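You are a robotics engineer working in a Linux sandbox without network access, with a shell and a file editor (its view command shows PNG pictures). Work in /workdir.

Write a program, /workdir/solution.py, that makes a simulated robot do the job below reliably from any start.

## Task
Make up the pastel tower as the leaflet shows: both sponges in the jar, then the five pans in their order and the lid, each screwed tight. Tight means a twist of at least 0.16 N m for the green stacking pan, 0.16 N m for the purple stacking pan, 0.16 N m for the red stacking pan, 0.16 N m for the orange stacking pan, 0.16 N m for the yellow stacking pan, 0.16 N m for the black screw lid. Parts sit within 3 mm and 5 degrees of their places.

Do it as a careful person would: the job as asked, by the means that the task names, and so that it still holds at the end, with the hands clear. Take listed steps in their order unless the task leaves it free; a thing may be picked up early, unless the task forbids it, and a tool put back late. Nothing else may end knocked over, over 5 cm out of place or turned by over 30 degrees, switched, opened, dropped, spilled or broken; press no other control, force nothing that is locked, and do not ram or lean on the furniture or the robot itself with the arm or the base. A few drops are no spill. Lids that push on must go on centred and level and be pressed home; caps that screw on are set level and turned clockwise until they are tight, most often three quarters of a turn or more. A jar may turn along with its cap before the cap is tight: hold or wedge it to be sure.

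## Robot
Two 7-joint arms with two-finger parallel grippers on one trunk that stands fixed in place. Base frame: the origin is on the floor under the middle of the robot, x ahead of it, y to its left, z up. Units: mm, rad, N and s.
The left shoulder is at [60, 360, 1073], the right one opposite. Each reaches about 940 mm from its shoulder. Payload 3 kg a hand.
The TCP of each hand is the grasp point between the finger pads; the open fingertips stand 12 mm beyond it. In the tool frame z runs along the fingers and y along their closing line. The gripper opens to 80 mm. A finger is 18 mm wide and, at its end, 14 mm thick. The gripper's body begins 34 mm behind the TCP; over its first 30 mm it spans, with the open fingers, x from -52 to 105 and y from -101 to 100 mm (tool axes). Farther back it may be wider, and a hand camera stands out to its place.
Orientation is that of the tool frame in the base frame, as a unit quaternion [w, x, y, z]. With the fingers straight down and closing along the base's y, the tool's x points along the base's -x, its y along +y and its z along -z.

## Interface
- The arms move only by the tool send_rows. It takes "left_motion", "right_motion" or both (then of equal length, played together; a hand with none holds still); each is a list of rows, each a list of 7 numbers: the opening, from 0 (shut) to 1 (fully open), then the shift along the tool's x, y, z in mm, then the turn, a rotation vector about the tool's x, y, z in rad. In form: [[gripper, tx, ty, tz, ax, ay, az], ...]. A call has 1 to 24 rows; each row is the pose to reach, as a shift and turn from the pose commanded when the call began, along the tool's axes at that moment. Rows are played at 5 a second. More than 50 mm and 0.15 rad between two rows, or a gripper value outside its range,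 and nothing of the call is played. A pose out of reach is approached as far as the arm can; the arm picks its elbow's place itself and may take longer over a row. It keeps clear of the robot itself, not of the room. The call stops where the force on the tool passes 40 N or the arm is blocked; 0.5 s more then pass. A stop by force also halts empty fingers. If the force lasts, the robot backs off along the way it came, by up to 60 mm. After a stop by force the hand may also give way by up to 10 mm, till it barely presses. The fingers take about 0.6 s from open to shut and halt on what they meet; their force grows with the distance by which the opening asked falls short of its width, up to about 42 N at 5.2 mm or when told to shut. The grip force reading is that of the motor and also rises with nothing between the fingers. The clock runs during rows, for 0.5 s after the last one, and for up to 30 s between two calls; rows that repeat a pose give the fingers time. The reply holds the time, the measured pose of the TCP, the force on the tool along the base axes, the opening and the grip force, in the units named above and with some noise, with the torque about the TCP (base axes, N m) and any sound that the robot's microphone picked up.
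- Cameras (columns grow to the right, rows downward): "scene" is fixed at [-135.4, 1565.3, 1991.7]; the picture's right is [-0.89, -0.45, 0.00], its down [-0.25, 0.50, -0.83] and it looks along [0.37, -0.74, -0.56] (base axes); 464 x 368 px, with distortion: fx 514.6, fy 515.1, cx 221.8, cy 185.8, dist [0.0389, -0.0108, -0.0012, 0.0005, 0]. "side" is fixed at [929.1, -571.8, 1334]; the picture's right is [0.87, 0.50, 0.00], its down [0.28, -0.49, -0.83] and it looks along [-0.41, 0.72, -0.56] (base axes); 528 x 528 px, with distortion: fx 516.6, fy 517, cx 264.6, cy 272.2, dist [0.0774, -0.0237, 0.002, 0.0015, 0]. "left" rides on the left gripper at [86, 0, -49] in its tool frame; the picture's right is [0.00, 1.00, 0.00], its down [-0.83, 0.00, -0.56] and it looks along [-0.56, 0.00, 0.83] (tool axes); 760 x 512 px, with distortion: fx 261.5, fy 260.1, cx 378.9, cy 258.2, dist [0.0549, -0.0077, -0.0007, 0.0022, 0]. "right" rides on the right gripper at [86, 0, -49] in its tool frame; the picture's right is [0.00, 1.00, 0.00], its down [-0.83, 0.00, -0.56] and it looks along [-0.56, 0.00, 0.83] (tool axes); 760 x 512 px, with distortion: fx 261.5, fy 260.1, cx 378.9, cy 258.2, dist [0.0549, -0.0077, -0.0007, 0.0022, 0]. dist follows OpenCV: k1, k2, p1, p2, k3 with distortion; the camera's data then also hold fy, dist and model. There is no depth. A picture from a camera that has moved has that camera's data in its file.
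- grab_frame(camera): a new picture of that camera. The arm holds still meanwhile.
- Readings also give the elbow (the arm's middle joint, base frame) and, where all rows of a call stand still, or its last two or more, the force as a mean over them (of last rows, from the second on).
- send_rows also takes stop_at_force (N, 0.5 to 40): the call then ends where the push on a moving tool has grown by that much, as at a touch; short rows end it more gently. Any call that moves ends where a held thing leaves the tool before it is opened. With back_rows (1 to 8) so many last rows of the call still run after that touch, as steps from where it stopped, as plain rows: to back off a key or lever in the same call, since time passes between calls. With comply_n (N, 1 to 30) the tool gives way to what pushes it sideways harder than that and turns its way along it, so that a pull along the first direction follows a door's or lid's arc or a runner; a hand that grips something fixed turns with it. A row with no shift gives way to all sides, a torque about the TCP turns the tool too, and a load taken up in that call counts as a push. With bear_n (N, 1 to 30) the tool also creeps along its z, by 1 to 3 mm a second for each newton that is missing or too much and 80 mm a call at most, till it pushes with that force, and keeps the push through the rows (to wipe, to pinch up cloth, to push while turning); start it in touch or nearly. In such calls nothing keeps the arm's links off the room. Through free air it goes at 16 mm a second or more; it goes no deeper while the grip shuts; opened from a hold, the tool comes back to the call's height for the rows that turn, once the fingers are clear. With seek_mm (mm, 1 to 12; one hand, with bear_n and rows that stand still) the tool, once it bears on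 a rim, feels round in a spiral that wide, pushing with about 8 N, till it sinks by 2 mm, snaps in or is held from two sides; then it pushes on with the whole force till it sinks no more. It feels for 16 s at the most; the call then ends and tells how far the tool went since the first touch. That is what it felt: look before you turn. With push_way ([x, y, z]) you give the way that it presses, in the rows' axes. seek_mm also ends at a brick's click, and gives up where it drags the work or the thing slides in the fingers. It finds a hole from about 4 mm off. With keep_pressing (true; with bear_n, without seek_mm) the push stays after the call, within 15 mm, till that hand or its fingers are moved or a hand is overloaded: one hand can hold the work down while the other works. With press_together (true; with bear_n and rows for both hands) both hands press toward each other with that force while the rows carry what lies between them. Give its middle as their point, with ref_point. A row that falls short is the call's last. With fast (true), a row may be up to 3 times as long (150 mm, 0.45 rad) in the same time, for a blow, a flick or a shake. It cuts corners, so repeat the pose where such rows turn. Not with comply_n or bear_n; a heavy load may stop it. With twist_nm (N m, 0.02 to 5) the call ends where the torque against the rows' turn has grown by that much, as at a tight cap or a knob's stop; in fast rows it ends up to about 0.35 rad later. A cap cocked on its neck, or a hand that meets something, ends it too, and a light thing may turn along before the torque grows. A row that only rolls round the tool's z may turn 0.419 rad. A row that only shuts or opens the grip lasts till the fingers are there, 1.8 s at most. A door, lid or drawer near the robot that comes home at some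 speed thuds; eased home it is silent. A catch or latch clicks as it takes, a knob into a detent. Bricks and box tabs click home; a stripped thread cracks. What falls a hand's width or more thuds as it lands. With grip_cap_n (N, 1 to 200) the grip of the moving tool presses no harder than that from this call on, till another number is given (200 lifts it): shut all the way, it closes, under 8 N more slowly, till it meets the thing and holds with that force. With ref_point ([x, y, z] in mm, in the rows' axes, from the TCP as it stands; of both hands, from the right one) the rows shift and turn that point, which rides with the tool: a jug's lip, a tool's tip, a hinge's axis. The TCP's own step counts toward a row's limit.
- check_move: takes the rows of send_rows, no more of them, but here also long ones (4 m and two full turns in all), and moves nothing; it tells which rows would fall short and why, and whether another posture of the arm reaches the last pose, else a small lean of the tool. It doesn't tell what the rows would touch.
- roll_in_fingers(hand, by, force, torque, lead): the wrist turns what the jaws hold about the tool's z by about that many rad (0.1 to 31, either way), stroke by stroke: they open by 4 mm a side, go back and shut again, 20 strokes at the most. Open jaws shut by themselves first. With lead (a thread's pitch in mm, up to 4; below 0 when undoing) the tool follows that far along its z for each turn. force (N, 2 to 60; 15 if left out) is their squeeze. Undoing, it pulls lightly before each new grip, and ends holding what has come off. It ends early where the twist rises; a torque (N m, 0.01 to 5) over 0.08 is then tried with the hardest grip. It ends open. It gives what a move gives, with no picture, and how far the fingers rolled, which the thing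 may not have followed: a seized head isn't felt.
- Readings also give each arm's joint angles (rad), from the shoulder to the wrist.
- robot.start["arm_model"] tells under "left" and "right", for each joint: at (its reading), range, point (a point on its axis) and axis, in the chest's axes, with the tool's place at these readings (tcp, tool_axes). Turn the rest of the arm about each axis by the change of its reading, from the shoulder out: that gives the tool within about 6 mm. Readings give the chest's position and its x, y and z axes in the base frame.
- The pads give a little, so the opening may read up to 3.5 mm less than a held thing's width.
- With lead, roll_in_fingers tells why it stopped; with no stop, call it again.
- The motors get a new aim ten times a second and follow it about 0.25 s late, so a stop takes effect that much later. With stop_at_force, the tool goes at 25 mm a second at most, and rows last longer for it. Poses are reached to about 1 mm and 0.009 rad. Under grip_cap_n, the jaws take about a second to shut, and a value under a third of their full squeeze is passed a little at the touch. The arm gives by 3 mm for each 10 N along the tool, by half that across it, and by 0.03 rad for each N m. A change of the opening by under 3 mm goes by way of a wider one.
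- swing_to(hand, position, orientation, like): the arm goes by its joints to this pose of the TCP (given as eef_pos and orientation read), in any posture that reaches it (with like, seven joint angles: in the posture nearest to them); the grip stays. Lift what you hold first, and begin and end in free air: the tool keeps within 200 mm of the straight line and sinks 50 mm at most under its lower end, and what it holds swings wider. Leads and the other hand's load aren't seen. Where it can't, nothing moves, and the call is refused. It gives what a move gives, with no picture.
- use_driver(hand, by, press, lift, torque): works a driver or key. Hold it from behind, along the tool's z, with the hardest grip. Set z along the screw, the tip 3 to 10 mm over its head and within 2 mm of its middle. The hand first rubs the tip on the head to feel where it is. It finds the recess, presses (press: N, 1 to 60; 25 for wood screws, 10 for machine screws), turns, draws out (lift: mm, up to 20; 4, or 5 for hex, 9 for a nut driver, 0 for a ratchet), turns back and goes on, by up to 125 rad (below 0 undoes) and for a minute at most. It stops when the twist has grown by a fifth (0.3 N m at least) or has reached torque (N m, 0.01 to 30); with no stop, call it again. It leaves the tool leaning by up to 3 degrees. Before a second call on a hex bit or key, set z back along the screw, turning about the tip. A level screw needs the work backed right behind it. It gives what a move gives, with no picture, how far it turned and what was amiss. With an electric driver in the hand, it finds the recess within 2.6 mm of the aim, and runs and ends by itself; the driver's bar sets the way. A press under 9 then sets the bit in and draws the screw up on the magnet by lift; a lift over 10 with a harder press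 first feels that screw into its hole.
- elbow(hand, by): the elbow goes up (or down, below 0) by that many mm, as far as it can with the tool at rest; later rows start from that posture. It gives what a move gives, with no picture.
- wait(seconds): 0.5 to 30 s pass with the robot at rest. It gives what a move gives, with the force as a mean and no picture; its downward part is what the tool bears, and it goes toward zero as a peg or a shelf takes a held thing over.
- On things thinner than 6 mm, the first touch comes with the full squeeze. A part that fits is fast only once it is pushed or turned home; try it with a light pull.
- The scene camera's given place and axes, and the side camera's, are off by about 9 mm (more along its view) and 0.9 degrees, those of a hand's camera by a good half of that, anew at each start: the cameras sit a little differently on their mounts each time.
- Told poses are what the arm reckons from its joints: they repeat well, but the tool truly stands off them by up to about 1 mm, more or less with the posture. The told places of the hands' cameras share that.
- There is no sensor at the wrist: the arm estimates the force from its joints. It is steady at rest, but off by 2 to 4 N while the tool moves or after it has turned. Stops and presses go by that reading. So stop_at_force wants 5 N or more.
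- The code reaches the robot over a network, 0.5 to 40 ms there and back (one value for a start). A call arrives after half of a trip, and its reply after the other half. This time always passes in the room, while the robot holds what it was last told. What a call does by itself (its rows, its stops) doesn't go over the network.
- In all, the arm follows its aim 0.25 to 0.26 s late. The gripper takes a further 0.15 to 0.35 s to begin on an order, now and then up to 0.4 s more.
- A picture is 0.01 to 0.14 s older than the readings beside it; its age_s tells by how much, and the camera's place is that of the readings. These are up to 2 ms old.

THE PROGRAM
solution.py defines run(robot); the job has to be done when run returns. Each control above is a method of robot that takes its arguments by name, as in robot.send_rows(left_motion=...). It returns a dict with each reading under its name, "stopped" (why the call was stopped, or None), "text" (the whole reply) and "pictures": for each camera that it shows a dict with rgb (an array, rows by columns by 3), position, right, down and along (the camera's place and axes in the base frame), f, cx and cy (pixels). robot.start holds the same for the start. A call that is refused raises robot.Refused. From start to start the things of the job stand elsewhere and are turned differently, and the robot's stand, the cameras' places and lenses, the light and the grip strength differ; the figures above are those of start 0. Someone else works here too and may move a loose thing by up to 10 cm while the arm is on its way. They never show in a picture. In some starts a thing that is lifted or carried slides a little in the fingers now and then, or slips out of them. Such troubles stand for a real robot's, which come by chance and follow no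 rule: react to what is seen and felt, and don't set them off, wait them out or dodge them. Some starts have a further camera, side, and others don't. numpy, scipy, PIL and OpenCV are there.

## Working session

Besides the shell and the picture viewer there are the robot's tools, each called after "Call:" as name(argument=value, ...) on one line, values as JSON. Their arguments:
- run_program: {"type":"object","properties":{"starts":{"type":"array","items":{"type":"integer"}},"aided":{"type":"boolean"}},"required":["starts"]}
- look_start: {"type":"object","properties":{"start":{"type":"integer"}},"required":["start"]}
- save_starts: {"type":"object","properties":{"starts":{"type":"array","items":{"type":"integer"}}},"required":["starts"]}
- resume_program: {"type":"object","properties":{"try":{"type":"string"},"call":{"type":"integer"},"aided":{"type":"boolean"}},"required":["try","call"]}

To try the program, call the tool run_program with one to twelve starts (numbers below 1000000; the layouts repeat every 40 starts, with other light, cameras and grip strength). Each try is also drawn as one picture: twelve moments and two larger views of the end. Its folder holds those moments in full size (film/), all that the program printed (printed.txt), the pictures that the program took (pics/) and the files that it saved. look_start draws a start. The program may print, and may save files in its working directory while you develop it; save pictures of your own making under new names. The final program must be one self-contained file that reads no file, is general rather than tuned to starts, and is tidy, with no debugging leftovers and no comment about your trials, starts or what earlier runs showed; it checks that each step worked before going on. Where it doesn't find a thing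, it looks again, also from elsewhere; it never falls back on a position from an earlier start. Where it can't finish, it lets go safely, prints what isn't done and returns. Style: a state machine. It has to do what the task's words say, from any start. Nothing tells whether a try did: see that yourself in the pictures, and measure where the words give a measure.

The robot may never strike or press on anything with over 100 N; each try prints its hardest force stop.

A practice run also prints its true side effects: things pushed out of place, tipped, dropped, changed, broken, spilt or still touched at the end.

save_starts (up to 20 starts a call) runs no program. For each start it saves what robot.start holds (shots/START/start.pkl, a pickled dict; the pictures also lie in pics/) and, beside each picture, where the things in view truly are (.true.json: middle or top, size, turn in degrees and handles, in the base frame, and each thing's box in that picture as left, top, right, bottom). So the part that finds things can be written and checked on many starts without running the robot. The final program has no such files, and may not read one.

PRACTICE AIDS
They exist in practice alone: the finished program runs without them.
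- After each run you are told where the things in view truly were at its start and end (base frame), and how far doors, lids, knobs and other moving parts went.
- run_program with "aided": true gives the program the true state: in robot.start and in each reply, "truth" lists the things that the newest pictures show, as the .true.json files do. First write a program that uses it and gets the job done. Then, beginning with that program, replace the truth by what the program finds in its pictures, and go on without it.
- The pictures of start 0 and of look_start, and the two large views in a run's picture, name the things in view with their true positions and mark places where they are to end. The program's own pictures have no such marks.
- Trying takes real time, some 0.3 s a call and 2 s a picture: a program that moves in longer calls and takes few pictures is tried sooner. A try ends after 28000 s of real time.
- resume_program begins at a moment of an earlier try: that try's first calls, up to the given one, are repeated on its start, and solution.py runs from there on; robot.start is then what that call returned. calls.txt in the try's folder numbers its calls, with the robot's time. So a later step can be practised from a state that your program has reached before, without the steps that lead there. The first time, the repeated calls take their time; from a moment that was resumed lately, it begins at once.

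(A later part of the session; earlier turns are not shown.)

View /workdir/v/mS.jpg

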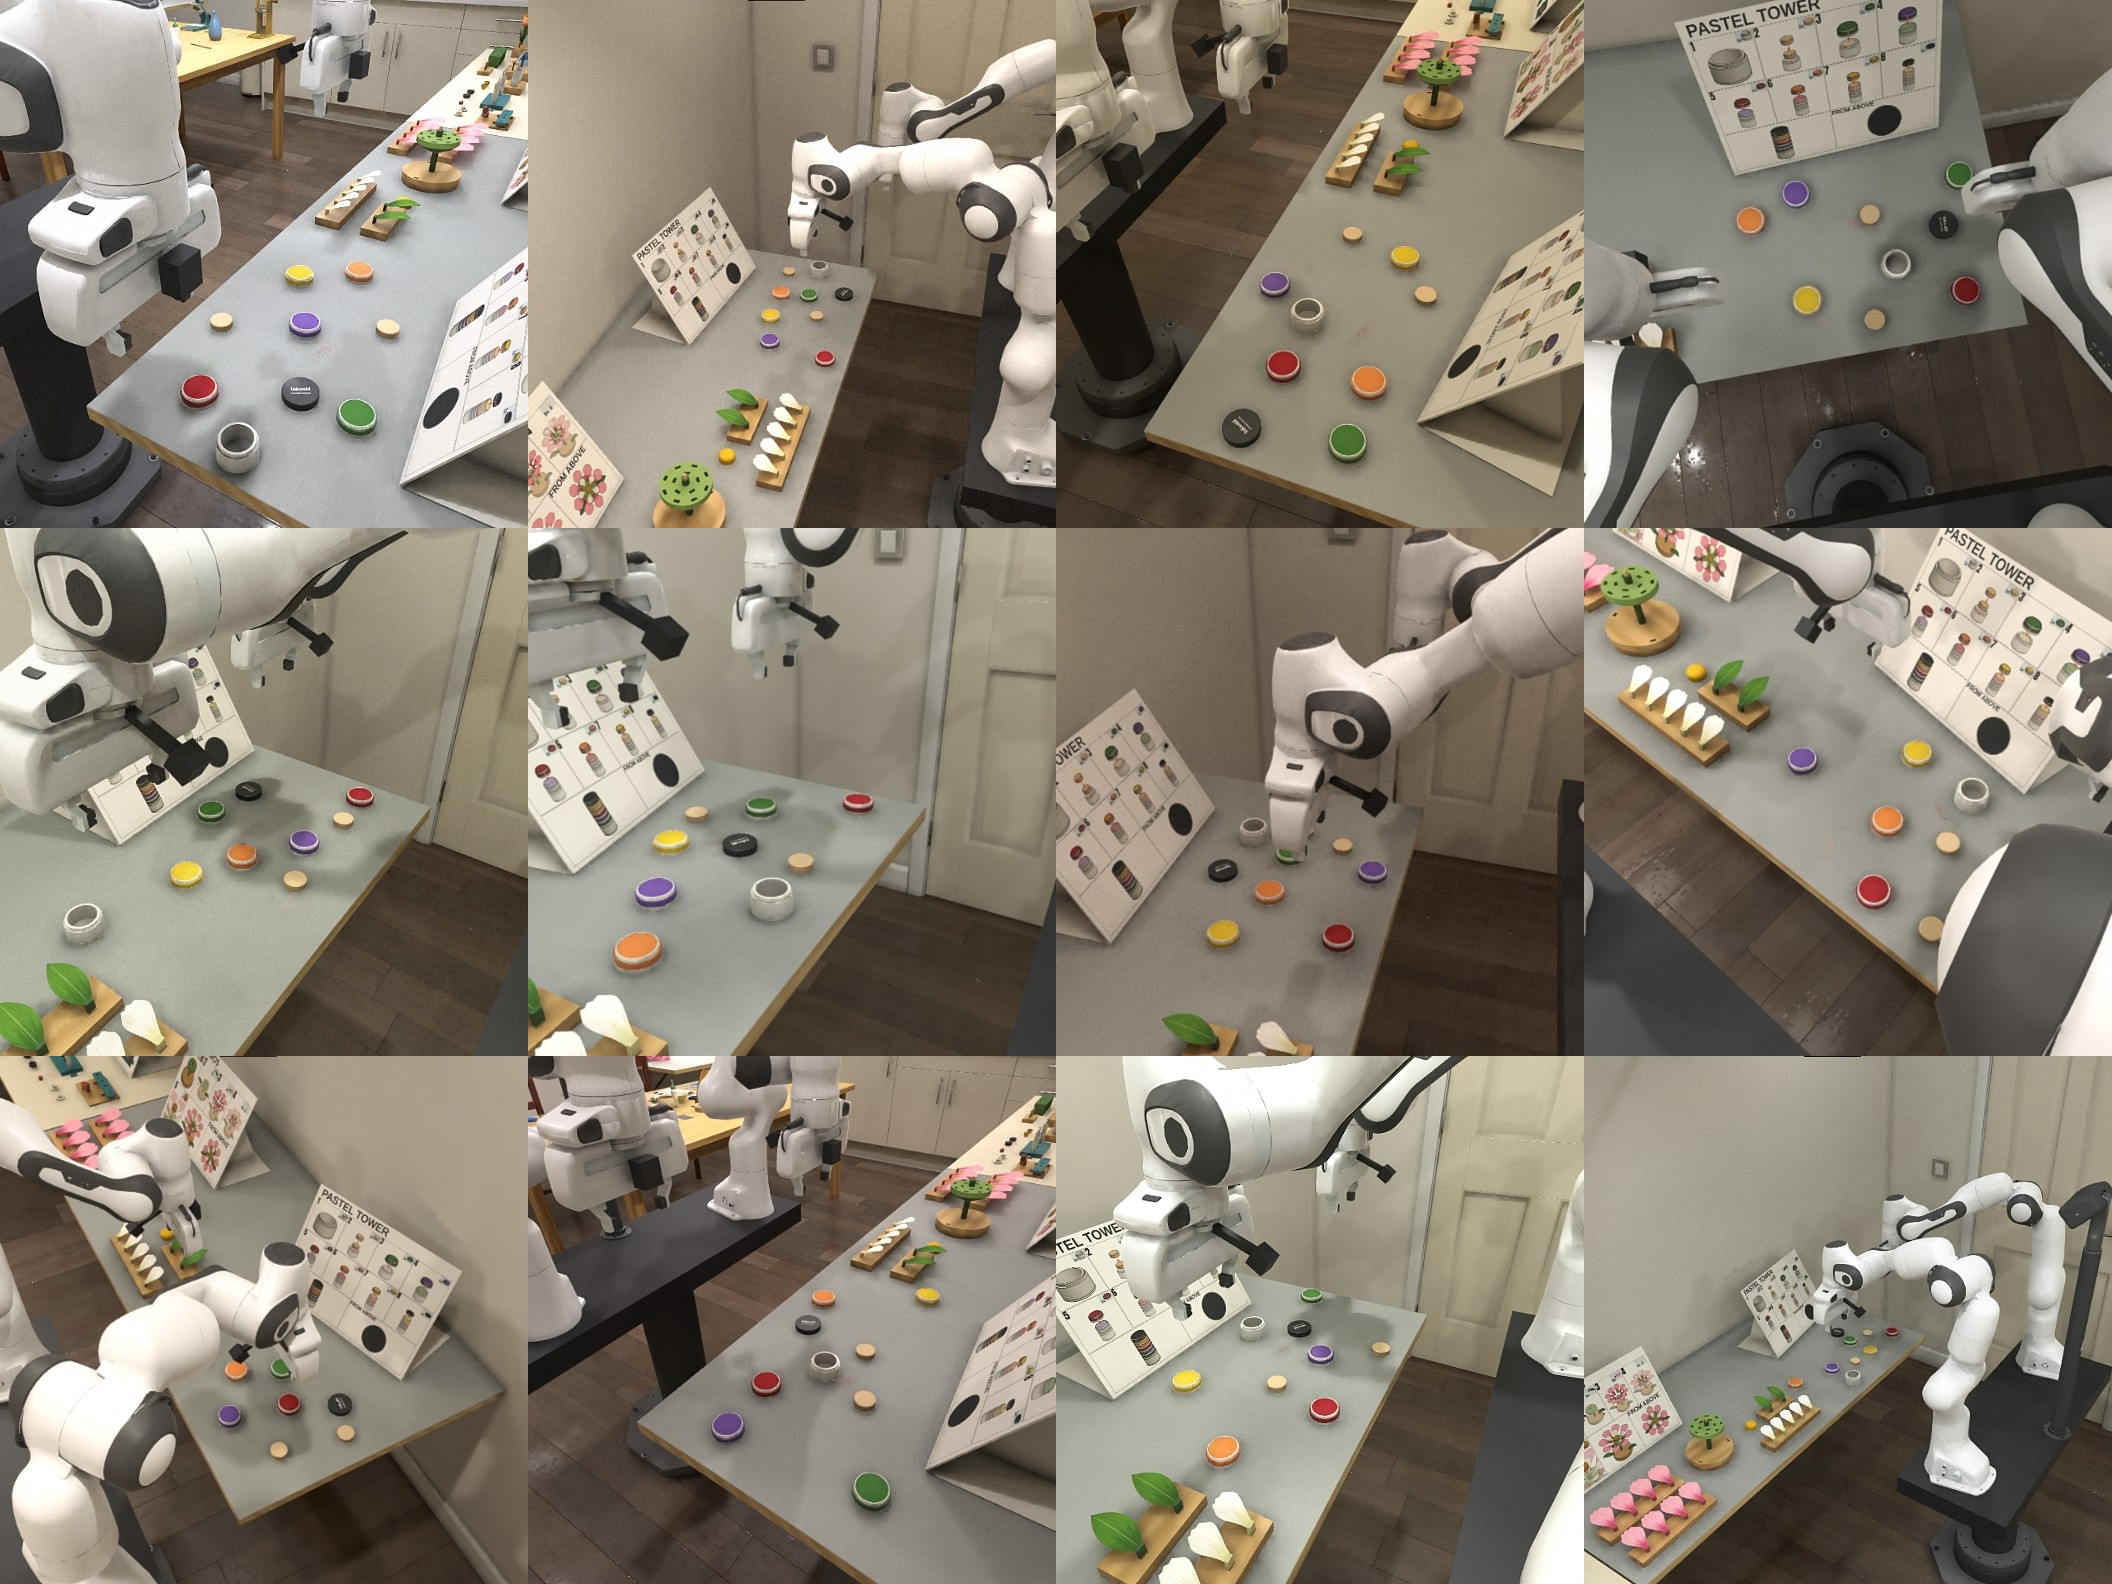

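```bash
cd /workdir; python3 -c "
import cv2,numpy as np
a=cv2.imread('shots/3/pics/000_side.png')[0:180,80:370]
a=cv2.resize(a,None,fx=4,fy=4,interpolation=cv2.INTER_CUBIC)
b=cv2.imread('shots/7/pics/000_left.png')[250:,0:460][::-1,::-1]
b=cv2.resize(b,None,fx=2.52,fy=2.52,interpolation=cv2.INTER_CUBIC)
w=min(a.shape[1],b.shape[1])
cv2.imwrite('v/leaf.png',np.vstack([a[:,:w],b[:,:w]]))
ims=[cv2.resize(cv2.imread(f'shots/{s}/pics/000_left.png')[260:,:460][::-1,::-1],None,fx=.8,fy=.8,interpolation=cv2.INTER_AREA) for s in range(10,40)]
rows=[np.hstack(ims[i:i+5]) for i in range(0,len(ims),5)]
cv2.imwrite('v/leafs.jpg',np.vstack(rows),[1,92])
"
```

```text
(no output)
```

View /workdir/v/leaf.png

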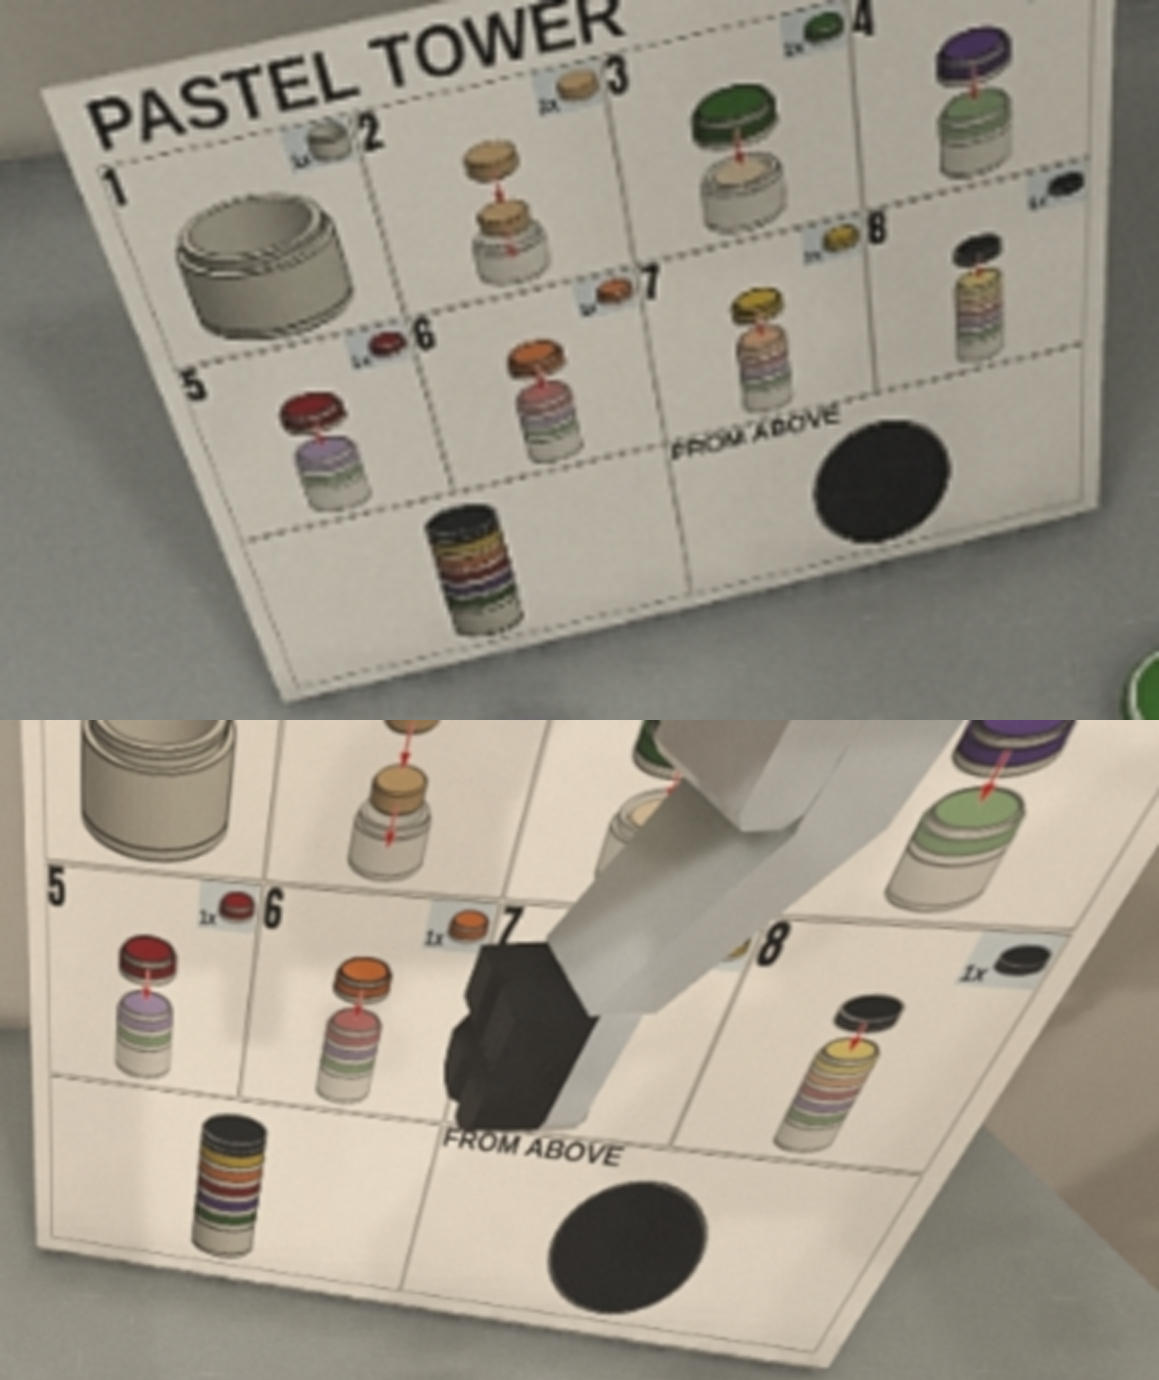

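View /workdir/v/leafs.jpg

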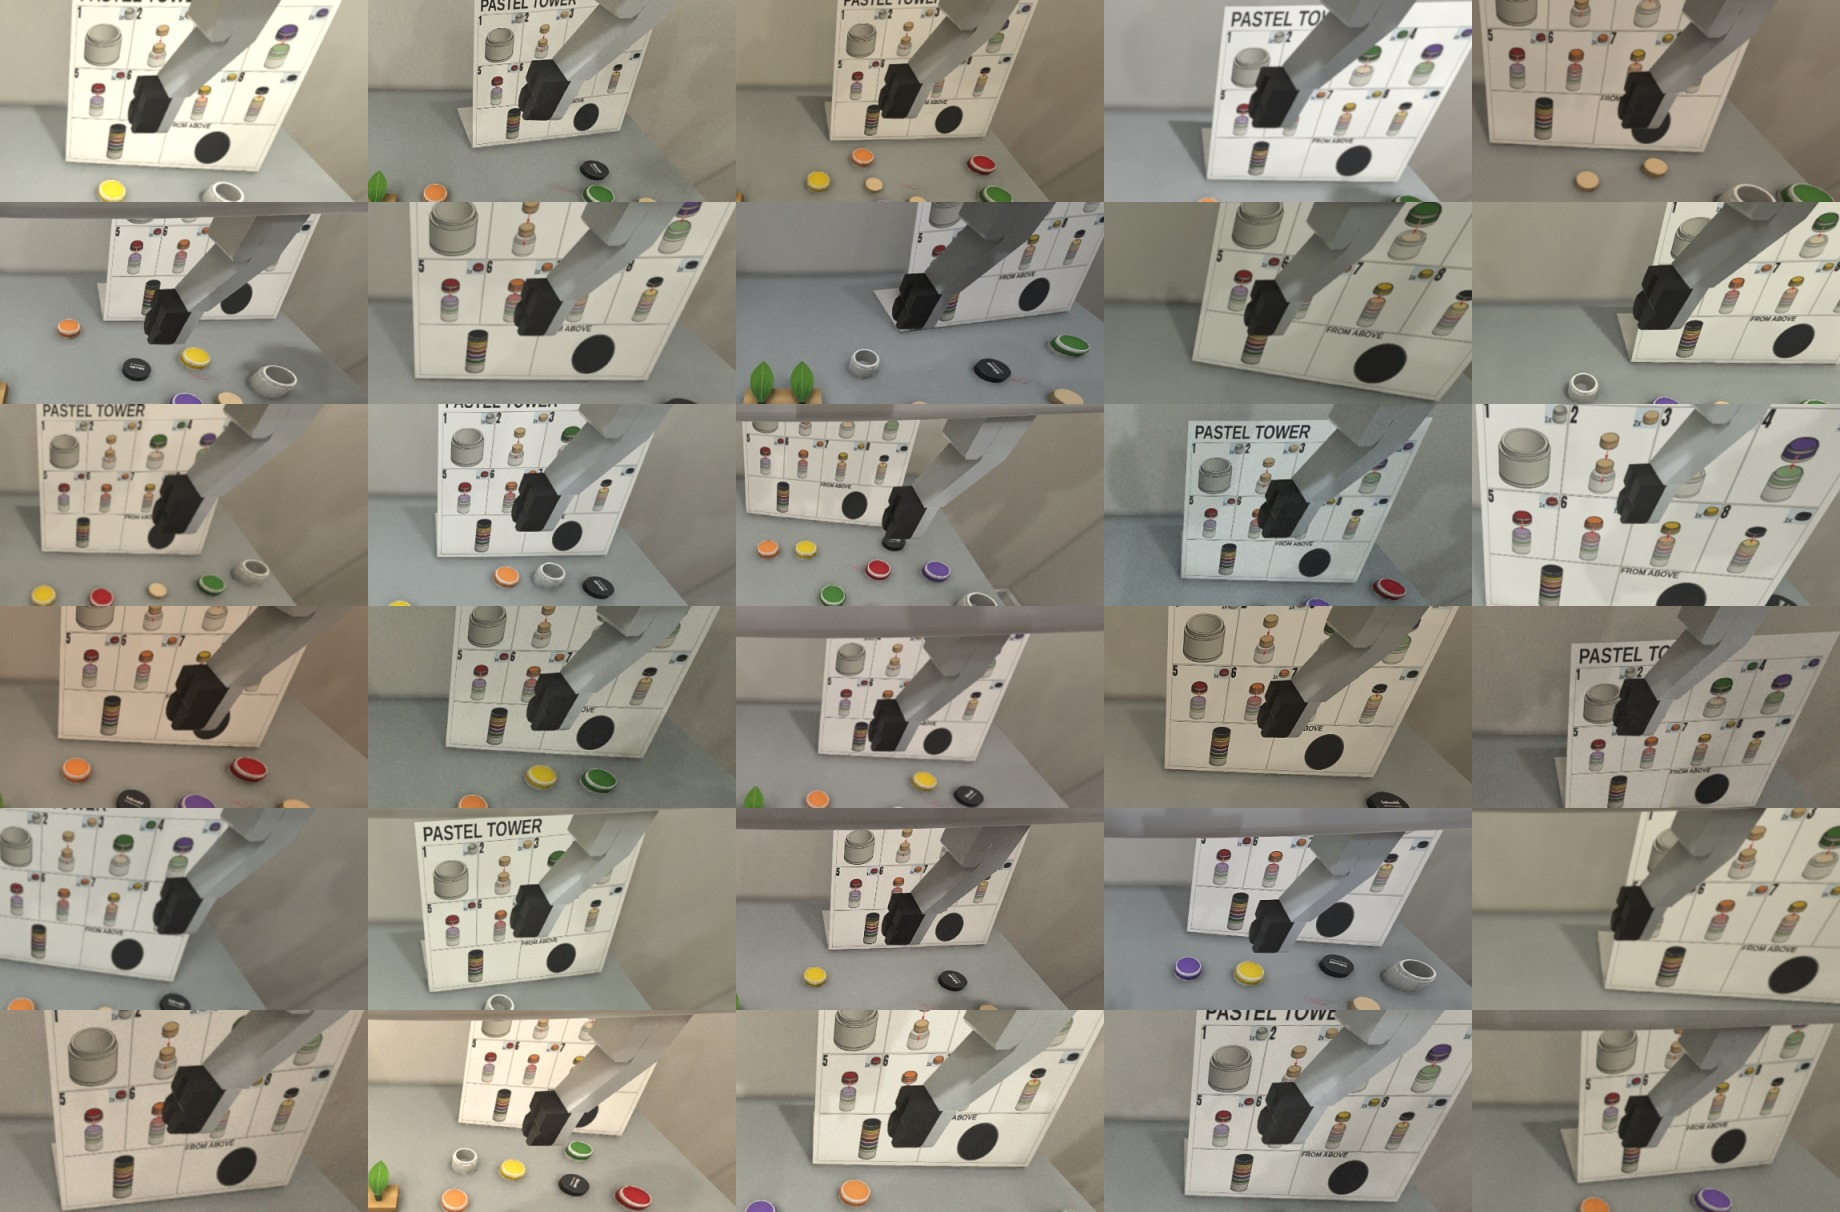

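```bash
mkdir -p /workdir/dev; cd /workdir; cat > dev/lib.py <<'E'
import numpy as np, cv2, pickle, time
from scipy.spatial.transform import Rotation as Rot
np.set_printoptions(precision=2, suppress=True, linewidth=200)
DOWN = np.diag([-1., 1., -1.])
def Rz(a): return Rot.from_rotvec([0,0,a]).as_matrix()
def Ry(a): return Rot.from_rotvec([0,a,0]).as_matrix()
def Rx(a): return Rot.from_rotvec([a,0,0]).as_matrix()
def qmat(q): return Rot.from_quat([q[1],q[2],q[3],q[0]]).as_matrix()
def matq(R):
    q=Rot.from_matrix(R).as_quat(); return [float(q[3]),float(q[0]),float(q[1]),float(q[2])]
class Bot:
    def __init__(s, robot):
        s.r=robot; s.last=dict(robot.start); s.g={h:1.0 for h in('left','right')}; s.truth={}; s.n=0; s.note(robot.start)
    def note(s, rep):
        s.last.update({k:v for k,v in rep.items()})
        for t in rep.get('truth') or []:
            if isinstance(t,dict):
                s.truth.setdefault(t['name'],[])
        s.rep=rep
        return rep
    def pose(s,h): return np.array(s.last[h+'_eef_pos'],float), qmat(s.last[h+'_orientation'])
    def show(s,h,tag=''):
        p,R=s.pose(h); L=s.last
        print(f"{tag:14s} t={L['time_s']:.1f} p={p} yaw={np.degrees(np.arctan2(-R[1,0],-R[0,0])):.1f} F={L[h+'_ft_force']} T={L[h+'_ft_torque']} w={L[h+'_gripper_width']} gf={L[h+'_grasp_force']} stop={L['stopped']}")
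    def rows(s,h,rows,**kw):
        s.g[h]=rows[-1][0]
        return s.note(s.r.send_rows(**{h+'_motion':[[float(x) for x in r] for r in rows]},**kw))
    def goto(s,h,p,R=None,g=None,step=40,astep=0.12,hold=0,**kw):
        if g is None: g=s.g[h]
        while True:
            p0,R0=s.pose(h)
            if R is None: R=R0
            d=R0.T@(np.array(p,float)-p0); w=Rot.from_matrix(R0.T@R).as_rotvec()
            n=int(max(1,np.ceil(np.linalg.norm(d)/step),np.ceil(np.linalg.norm(w)/astep)))
            m=min(n,24-hold)
            rows=[[g,*(d*k/n),*(w*k/n)] for k in range(1,m+1)]
            rows+= [rows[-1]]*hold
            rep=s.rows(h,rows,**kw)
            if m==n or rep['stopped']: return rep
    def grip(s,h,g,n=1,**kw): return s.rows(h,[[g,0,0,0,0,0,0]]*n,**kw)
    def pic(s,cam,name=None):
        rep=s.note(s.r.grab_frame(camera=cam))
        P=rep['pictures'][cam]
        if name:
            pickle.dump(dict(pic=P,truth=rep.get('truth'),read={k:v for k,v in s.last.items() if k not in('pictures','truth')}),open(name+'.pkl','wb'))
        return P
E
cat > dev/e1.py <<'E'
def run(robot):
    b=Bot(robot); h='right'
    print(robot.start['truth'])
    T={t['name']:np.array(t['centre']) for t in robot.start['truth']}
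    jar=T['sponge jar']; red=T['red stacking pan']; lid=T['black screw lid']
    rep=b.goto(h,[jar[0],jar[1],860],DOWN); b.show(h); print(rep.keys(), list(rep['pictures']), rep['text'])
    b.pic(h,'jar_860'); print(b.rep['text'])
    b.goto(h,[jar[0],jar[1],800],DOWN); b.show(h); b.pic(h,'jar_800')
    b.goto(h,[jar[0]+60,jar[1],800],DOWN); b.show(h); b.pic(h,'jar_800b')
    b.goto(h,[red[0],red[1],800],DOWN); b.show(h); b.pic(h,'red_800')
    b.goto(h,[red[0],red[1],760],DOWN); b.show(h); b.pic(h,'red_760')
    b.goto(h,[red[0],red[1],755],DOWN); b.show(h)
    b.grip(h,0,grip_cap_n=20); b.show(h); print(b.rep['text']); b.pic(h,'red_held')
    b.goto(h,[red[0],red[1],900],DOWN); b.show(h); b.pic(h,'red_lift')
    b.pic('side','side_lift')
    # look at it with the left camera from the side
    b.goto('left',[red[0],red[1]+300,960],DOWN); b.show('left')
    R=Rx(-1.0)@Rz(-np.pi/2)@DOWN
    b.goto('left',[red[0],red[1]+220,920],R); b.show('left'); print(b.rep['text'])
    b.pic('left','left_side1')
    b.goto(h,[red[0],red[1],1000],DOWN); b.show(h)
    b.pic('left','left_side2')
    b.pic('side','side_lift2')
E
cat dev/lib.py dev/e1.py > solution.py
```

```text
(no output)
```

Call:
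run_program(starts=[0], aided=true)

```text
start 0: the program ran to its end; ended at 17 s after 22 calls; force stops 0; side effects: tower red is still touched; picture: runs/004_start0/film.png
truly, at the start (base frame, mm): sponge jar middle [683.0, -200.0, 757.0], turned -109.0 degrees; round tinting sponge middle [517.0, 8.0, 747.0], turned 89.0 degrees; round tinting sponge middle [772.0, 138.0, 747.0], turned 65.0 degrees; green stacking pan middle [797.0, -71.0, 750.0], turned -74.0 degrees; purple stacking pan middle [647.0, 72.0, 750.0], turned -175.0 degrees; red stacking pan middle [580.0, -143.0, 750.0], turned -175.0 degrees; orange stacking pan middle [668.0, 272.0, 750.0], turned 48.0 degrees; yellow stacking pan middle [571.0, 201.0, 750.0], turned 46.0 degrees; black screw lid middle [709.0, -69.0, 746.0], turned 31.0 degrees; small petal middle [542.0, 450.0, 772.0], turned 0.0 degrees; crepe leaf middle [664.0, 465.0, 770.0], turned 0.0 degrees; small petal middle [542.0, 500.0, 772.0], turned 0.0 degrees; crepe leaf middle [664.0, 535.0, 770.0], turned 0.0 degrees; petal drying bar middle [638.0, 500.0, 750.0], turned -90.0 degrees; small petal middle [542.0, 550.0, 772.0], turned 0.0 degrees; petal drying bar middle [528.0, 550.0, 750.0], turned -90.0 degrees
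truly, at the end (base frame, mm): sponge jar middle [683.0, -200.0, 757.0], turned -109.0 degrees; round tinting sponge middle [517.0, 8.0, 747.0], turned 89.0 degrees; round tinting sponge middle [772.0, 138.0, 747.0], turned 65.0 degrees; green stacking pan middle [797.0, -71.0, 750.0], turned -74.0 degrees; purple stacking pan middle [647.0, 72.0, 750.0], turned -175.0 degrees; red stacking pan middle [580.0, -143.0, 994.0], turned -175.0 degrees; orange stacking pan middle [668.0, 272.0, 750.0], turned 48.0 degrees; yellow stacking pan middle [571.0, 201.0, 750.0], turned 46.0 degrees; black screw lid middle [709.0, -69.0, 746.0], turned 31.0 degrees; leaflet middle [963.0, 77.0, 873.0], turned -87.0 degrees; small petal middle [542.0, 450.0, 772.0], turned 0.0 degrees; crepe leaf middle [664.0, 465.0, 770.0], turned 0.0 degrees; small petal middle [542.0, 500.0, 772.0], turned 0.0 degrees
1 stop=None
               t=5.9 p=[ 579.6 -142.1  759.8] yaw=0.1 F=[1.1, 0.1, -0.8] T=[-0.2, 0.07, 0.09] w=80.0 gf=0.1 stop=None
               t=6.7 p=[ 580.2 -143.1  755.8] yaw=0.1 F=[1.7, -0.7, 0.9] T=[0.07, 0.26, 0.07] w=80.0 gf=0.0 stop=None
               t=9.2 p=[ 580.3 -142.9  755.3] yaw=0.1 F=[2.0, 0.3, 1.3] T=[-0.07, 0.21, -0.04] w=54.5 gf=20.3 stop=None
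time_s: 9.2
left_eef_pos: [574.0, 289.6, 1066.0]
left_orientation: [0.0, 0.0, 1.0, 0.0]
left_ft_force: [0.5, 1.0, 1.4]
left_mean force: [0.42, 1.03, 0.41]
left_ft_torque: [-0.14, 0.1, 0.0]
left_gripper_width: 80.0
left_grasp_force: 0.1
left_joint angles: [0.087, -0.08, 0.049, 2.176, 0.005, 1.045, 0.133]
left_elbow: [116.0, 350.9, 1394.9]
right_eef_pos: [580.3, -142.9, 755.3]
right_orientation: [-0.001, -0.001, 1.0, 0.0]
right_ft_force: [2.0, 0.3, 1.3]
right_mean force: [1.92, -0.01, 0.53]
right_ft_torque: [-0.07, 0.21, -0.04]
right_gripper_width: 54.5
right_grasp_force: 20.3
right_joint angles: [0.323, 0.616, 0.063, 2.124, -0.091, 0.405, 0.457]
right_elbow: [295.1, -276.0, 1283.2]
right joints allow a turn about the tool's z of: [2.269, -4.712]
chest position: [0.1, -0.1, 1072.9]
chest axes: [[1.0, 0.0, 0.0], [0.0, 1.0, 0.0], [0.0, 0.0, 1.0]]
               t=10.5 p=[ 579.4 -143.9  900.3] yaw=-0.5 F=[2.1, -0.5, 0.6] T=[0.08, 0.31, 0.04] w=54.5 gf=20.0 stop=None
               t=12.0 p=[579.8 156.4 960. ] yaw=0.1 F=[2.1, 1.9, 3.1] T=[-0.18, 0.32, 0.07] w=80.0 gf=0.0 stop=None
               t=15.8 p=[579.1  77.9 920.5] yaw=-90.9 F=[1.5, 0.2, -0.8] T=[-0.11, 0.19, -0.01] w=80.0 gf=0.1 stop=None
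time_s: 15.8
left_eef_pos: [579.1, 77.9, 920.5]
left_orientation: [0.341, 0.623, 0.617, -0.339]
left_ft_force: [1.5, 0.2, -0.8]
left_ft_torque: [-0.11, 0.19, -0.01]
left_gripper_width: 80.0
left_grasp_force: 0.1
left_joint angles: [-0.286, 0.41, 0.63, 2.173, 1.25, 0.764, -2.325]
left_elbow: [253.0, 365.9, 1335.9]
right_eef_pos: [579.4, -143.0, 900.2]
right_orientation: [0.003, 0.004, 1.0, 0.001]
right_ft_force: [0.5, -1.1, -0.3]
right_ft_torque: [0.0, 0.08, -0.08]
right_gripper_width: 54.5
right_grasp_force: 20.5
right_joint angles: [0.298, 0.286, 0.098, 2.176, -0.044, 0.677, 0.433]
right_elbow: [217.9, -302.9, 1352.9]
left joints allow a turn about the tool's z of: [2.793, -4.363]
chest position: [-0.0, -0.1, 1072.9]
chest axes: [[1.0, 0.0, 0.0001], [0.0, 1.0, 0.0], [-0.0001, 0.0, 1.0]]
               t=16.9 p=[ 580.1 -143.   999.4] yaw=0.5 F=[1.5, -0.1, -1.3] T=[-0.02, 0.2, 0.04] w=54.5 gf=20.4 stop=None
```

```bash
cd /workdir; ls -R runs/004_start0 | head -70; cat runs/004_start0/calls.txt | cut -c1-200; cat runs/004_start0/printed.txt | cut -c1-600 | head -60
```

```text
runs/004_start0:
calls.txt
film
film.png
jar_800.pkl
jar_800b.pkl
jar_860.pkl
left_side1.pkl
left_side2.pkl
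pics
printed.txt
red_760.pkl
red_800.pkl
red_held.pkl
red_lift.pkl
side_lift.pkl
side_lift2.pkl
solution.py

runs/004_start0/film:
00_0s.png
01_0s.png
02_5s.png
03_5s.png
04_5s.png
05_10s.png
06_10s.png
07_16s.png
08_16s.png
09_16s.png
10_17s.png
11_17s.png

runs/004_start0/pics:
000_left.json
000_left.png
000_right.json
000_right.png
000_scene.json
000_scene.png
000_side.json
000_side.png
002_right.json
002_right.png
004_right.json
004_right.png
006_right.json
006_right.png
009_right.json
009_right.png
011_right.json
011_right.png
014_right.json
014_right.png
017_right.json
017_right.png
018_side.json
018_side.png
022_left.json
022_left.png
024_left.json
024_left.png
025_side.json
025_side.png
1 1.6 s send_rows
2 1.6 s grab_frame
3 2.6 s send_rows
4 2.6 s grab_frame
5 3.6 s send_rows
6 3.6 s grab_frame
7 5.1 s send_rows
8 5.1 s grab_frame
9 5.9 s send_rows
10 5.9 s grab_frame
11 6.7 s send_rows
12 9.2 s send_rows
13 9.2 s grab_frame
14 10.5 s send_rows
15 10.5 s grab_frame
16 10.5 s grab_frame
17 12.0 s send_rows
18 15.8 s send_rows
19 15.8 s grab_frame
20 16.9 s send_rows
21 16.9 s grab_frame
22 16.9 s grab_frame
[{'name': 'sponge jar', 'centre': [683.0, -200.0, 757.0], 'size': [56.0, 55.0, 34.0], 'yaw': -109.0, 'tilt': 0, 'foot_top_z': [740.0, 774.0]}, {'name': 'round tinting sponge', 'centre': [517.0, 8.0, 747.0], 'size': [39.0, 38.0, 14.0], 'yaw': 89.0, 'tilt': 0, 'foot_top_z': [740.0, 754.0]}, {'name': 'round tinting sponge', 'centre': [772.0, 138.0, 747.0], 'size': [39.0, 38.0, 14.0], 'yaw': 65.0, 'tilt': 0, 'foot_top_z': [740.0, 754.0]}, {'name': 'green stacking pan', 'centre': [797.0, -71.0, 750.0], 'size': [56.0, 55.0, 20.0], 'yaw': -74.0, 'tilt': 0, 'foot_top_z': [740.0, 759.0]}, {'name': 'pur
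               t=1.6 p=[ 682.6 -199.5  860.8] yaw=-0.0 F=[1.0, -0.7, -0.2] T=[0.07, 0.14, -0.03] w=80.0 gf=0.0 stop=None
dict_keys(['stopped', 'text', 'time_s', 'left_eef_pos', 'left_orientation', 'left_ft_force', 'left_ft_torque', 'left_gripper_width', 'left_grasp_force', 'left_joint angles', 'left_elbow', 'right_eef_pos', 'right_orientation', 'right_ft_force', 'right_ft_torque', 'right_gripper_width', 'right_grasp_force', 'right_joint angles', 'right_elbow', "right joints allow a turn about the tool's z of", 'chest position', 'chest axes', 'truth', 'pictures']) [] time_s: 1.6
left_eef_pos: [573.8, 289.6, 1066.2]
left_orientation: [0.0, 0.0, 1.0, 0.0]
left_ft_force: [0.9, 0.4, 0.3]
left_ft_torque: [-0.06, 0.08, 0.04]
left_gripper_width: 80.0
left_grasp_force: 0.2
left_joint angles: [0.087, -0.08, 0.049, 2.176, 0.005, 1.045, 0.133]
left_elbow: [115.9, 351.0, 1395.0]
right_eef_pos: [682.6, -199.5, 860.8]
right_orientation: [-0.001, 0.0, 1.0, -0.001]
right_ft_force: [1.0, -0.7, -0.2]
right_ft_torque: [0.07, 0.14, -0.03]
right_gripper_width: 80.0
right_grasp_force: 0.0
right_joint angles: [0.183, 0.559, 0.073, 1.85, -0.059, 0.737, 0.29]
right_elbow: [292.1, -311.0, 1297.2]
right joints allow a turn about the tool's z of: [2.269, -4.363]
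chest position: [-0.1, -0.1, 1072.9]
chest axes: [[1.0, 0.0, 0.0002], [0.0, 1.0, 0.0], [-0.0002, 0.0, 1.0]]
taken
               t=2.6 p=[ 682.9 -200.1  798.8] yaw=-0.0 F=[1.3, 0.5, -0.4] T=[-0.05, 0.16, 0.03] w=80.0 gf=0.1 stop=None
               t=3.6 p=[ 743.2 -200.2  800.9] yaw=-0.0 F=[1.1, -0.9, 0.0] T=[0.01, 0.14, 0.02] w=80.0 gf=0.1 stop=None
               t=5.1 p=[ 580.2 -143.7  798.6] yaw=-0.0 F=[1.6, -1.5, -0.1] T=[-0.01, 0.13, 0.04] w=80.0 gf=0.1 stop=None
               t=5.9 p=[ 579.6 -142.1  759.8] yaw=0.1 F=[1.1, 0.1, -0.8] T=[-0.2, 0.07, 0.09] w=80.0 gf=0.1 stop=None
               t=6.7 p=[ 580.2 -143.1  755.8] yaw=0.1 F=[1.7, -0.7, 0.9] T=[0.07, 0.26, 0.07] w=80.0 gf=0.0 stop=None
               t=9.2 p=[ 580.3 -142.9  755.3] yaw=0.1 F=[2.0, 0.3, 1.3] T=[-0.07, 0.21, -0.04] w=54.5 gf=20.3 stop=None
time_s: 9.2
left_eef_pos: [574.0, 289.6, 1066.0]
left_orientation: [0.0, 0.0, 1.0, 0.0]
left_ft_force: [0.5, 1.0, 1.4]
left_mean force: [0.42, 1.03, 0.41]
left_ft_torque: [-0.14, 0.1, 0.0]
left_gripper_width: 80.0
left_grasp_force: 0.1
left_joint angles: [0.087, -0.08, 0.049, 2.176, 0.005, 1.045, 0.133]
left_elbow: [116.0, 350.9, 1394.9]
right_eef_pos: [580.3, -142.9, 755.3]
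right_orientation: [-0.001, -0.001, 1.0, 0.0]
right_ft_force: [2.0, 0.3, 1.3]
right_mean force: [1.92, -0.01, 0.53]
right_ft_torque: [-0.07, 0.21, -0.04]
right_gripper_width: 54.5
right_grasp_force: 20.3
right_joint angles: [0.323, 0.616, 0.063, 2.124, -0.091, 0.405, 0.457]
right_elbow: [295.1, -276.0, 1283.2]
right joints allow a turn about the tool's z of: [2.269, -4.712]
chest position: [0.1, -0.1, 1072.9]
chest axes: [[1.0, 0.0, 0.0], [0.0, 1.0, 0.0], [0.0, 0.0, 1.0]]
               t=10.5 p=[ 579.4 -143.9  900.3] yaw=-0.5 F=[2.1, -0.5, 0.6] T=[0.08, 0.31, 0.04] w=54.5 gf=20.0 stop=None
               t=12.0 p=[579.8 156.4 960. ] yaw=0.1 F=[2.1, 1.9, 3.1] T=[-0.18, 0.32, 0.07] w=80.0 gf=0.0 stop=None
               t=15.8 p=[579.1  77.9 920.5] yaw=-90.9 F=[1.5, 0.2, -0.8] T=[-0.11, 0.19, -0.01] w=80.0 gf=0.1 stop=None
time_s: 15.8
left_eef_pos: [579.1, 77.9, 920.5]
left_orientation: [0.341, 0.623, 0.617, -0.339]
left_ft_force: [1.5, 0.2, -0.8]
left_ft_torque: [-0.11, 0.19, -0.01]
left_gripper_width: 80.0
```

View /workdir/runs/004_start0/film.png

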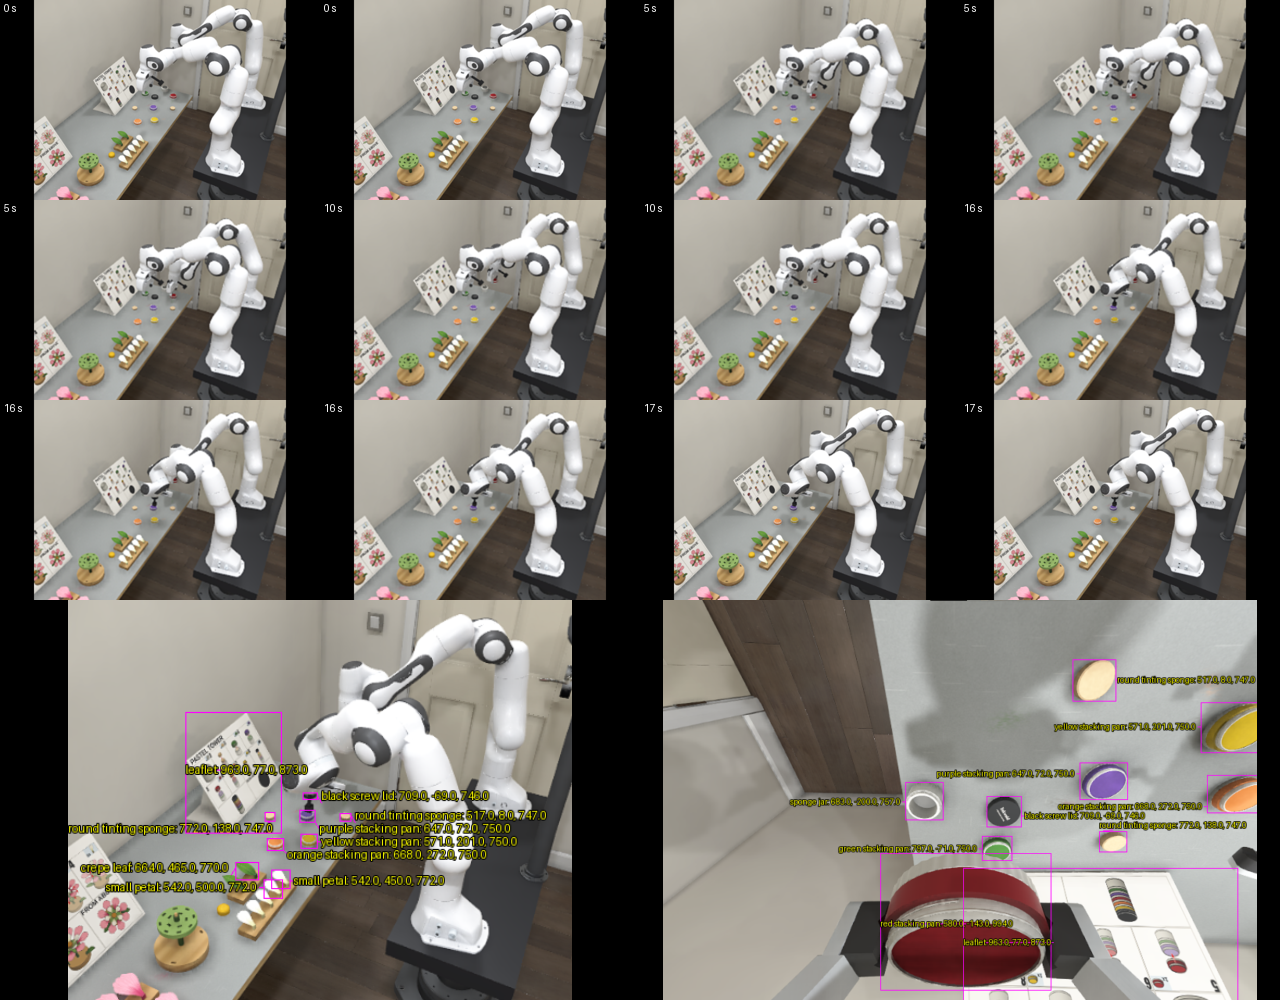

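```bash
cd /workdir; cat > dev/mont.py <<'E'
import sys,cv2,numpy as np
out=sys.argv[1]; cols=int(sys.argv[2]); sc=float(sys.argv[3]); fs=sys.argv[4:]
ims=[]
for f in fs:
    im=cv2.imread(f)
    if sc!=1: im=cv2.resize(im,None,fx=sc,fy=sc,interpolation=cv2.INTER_AREA if sc<1 else cv2.INTER_CUBIC)
    cv2.putText(im,f.split('/')[-1][:-4],(3,14),0,0.5,(0,255,255),1); ims.append(im)
H=max(i.shape[0] for i in ims); W=max(i.shape[1] for i in ims)
ims=[cv2.copyMakeBorder(i,0,H-i.shape[0],0,W-i.shape[1],0) for i in ims]
while len(ims)%cols: ims.append(np.zeros_like(ims[0]))
cv2.imwrite(out,np.vstack([np.hstack(ims[i:i+cols]) for i in range(0,len(ims),cols)]),[1,90] if out.endswith('jpg') else [])
E
P=runs/004_start0/pics; python3 dev/mont.py v/a.jpg 2 1 $P/002_right.png $P/004_right.png $P/009_right.png $P/014_right.png $P/022_left.png $P/024_left.png
```

```text
(no output)
```

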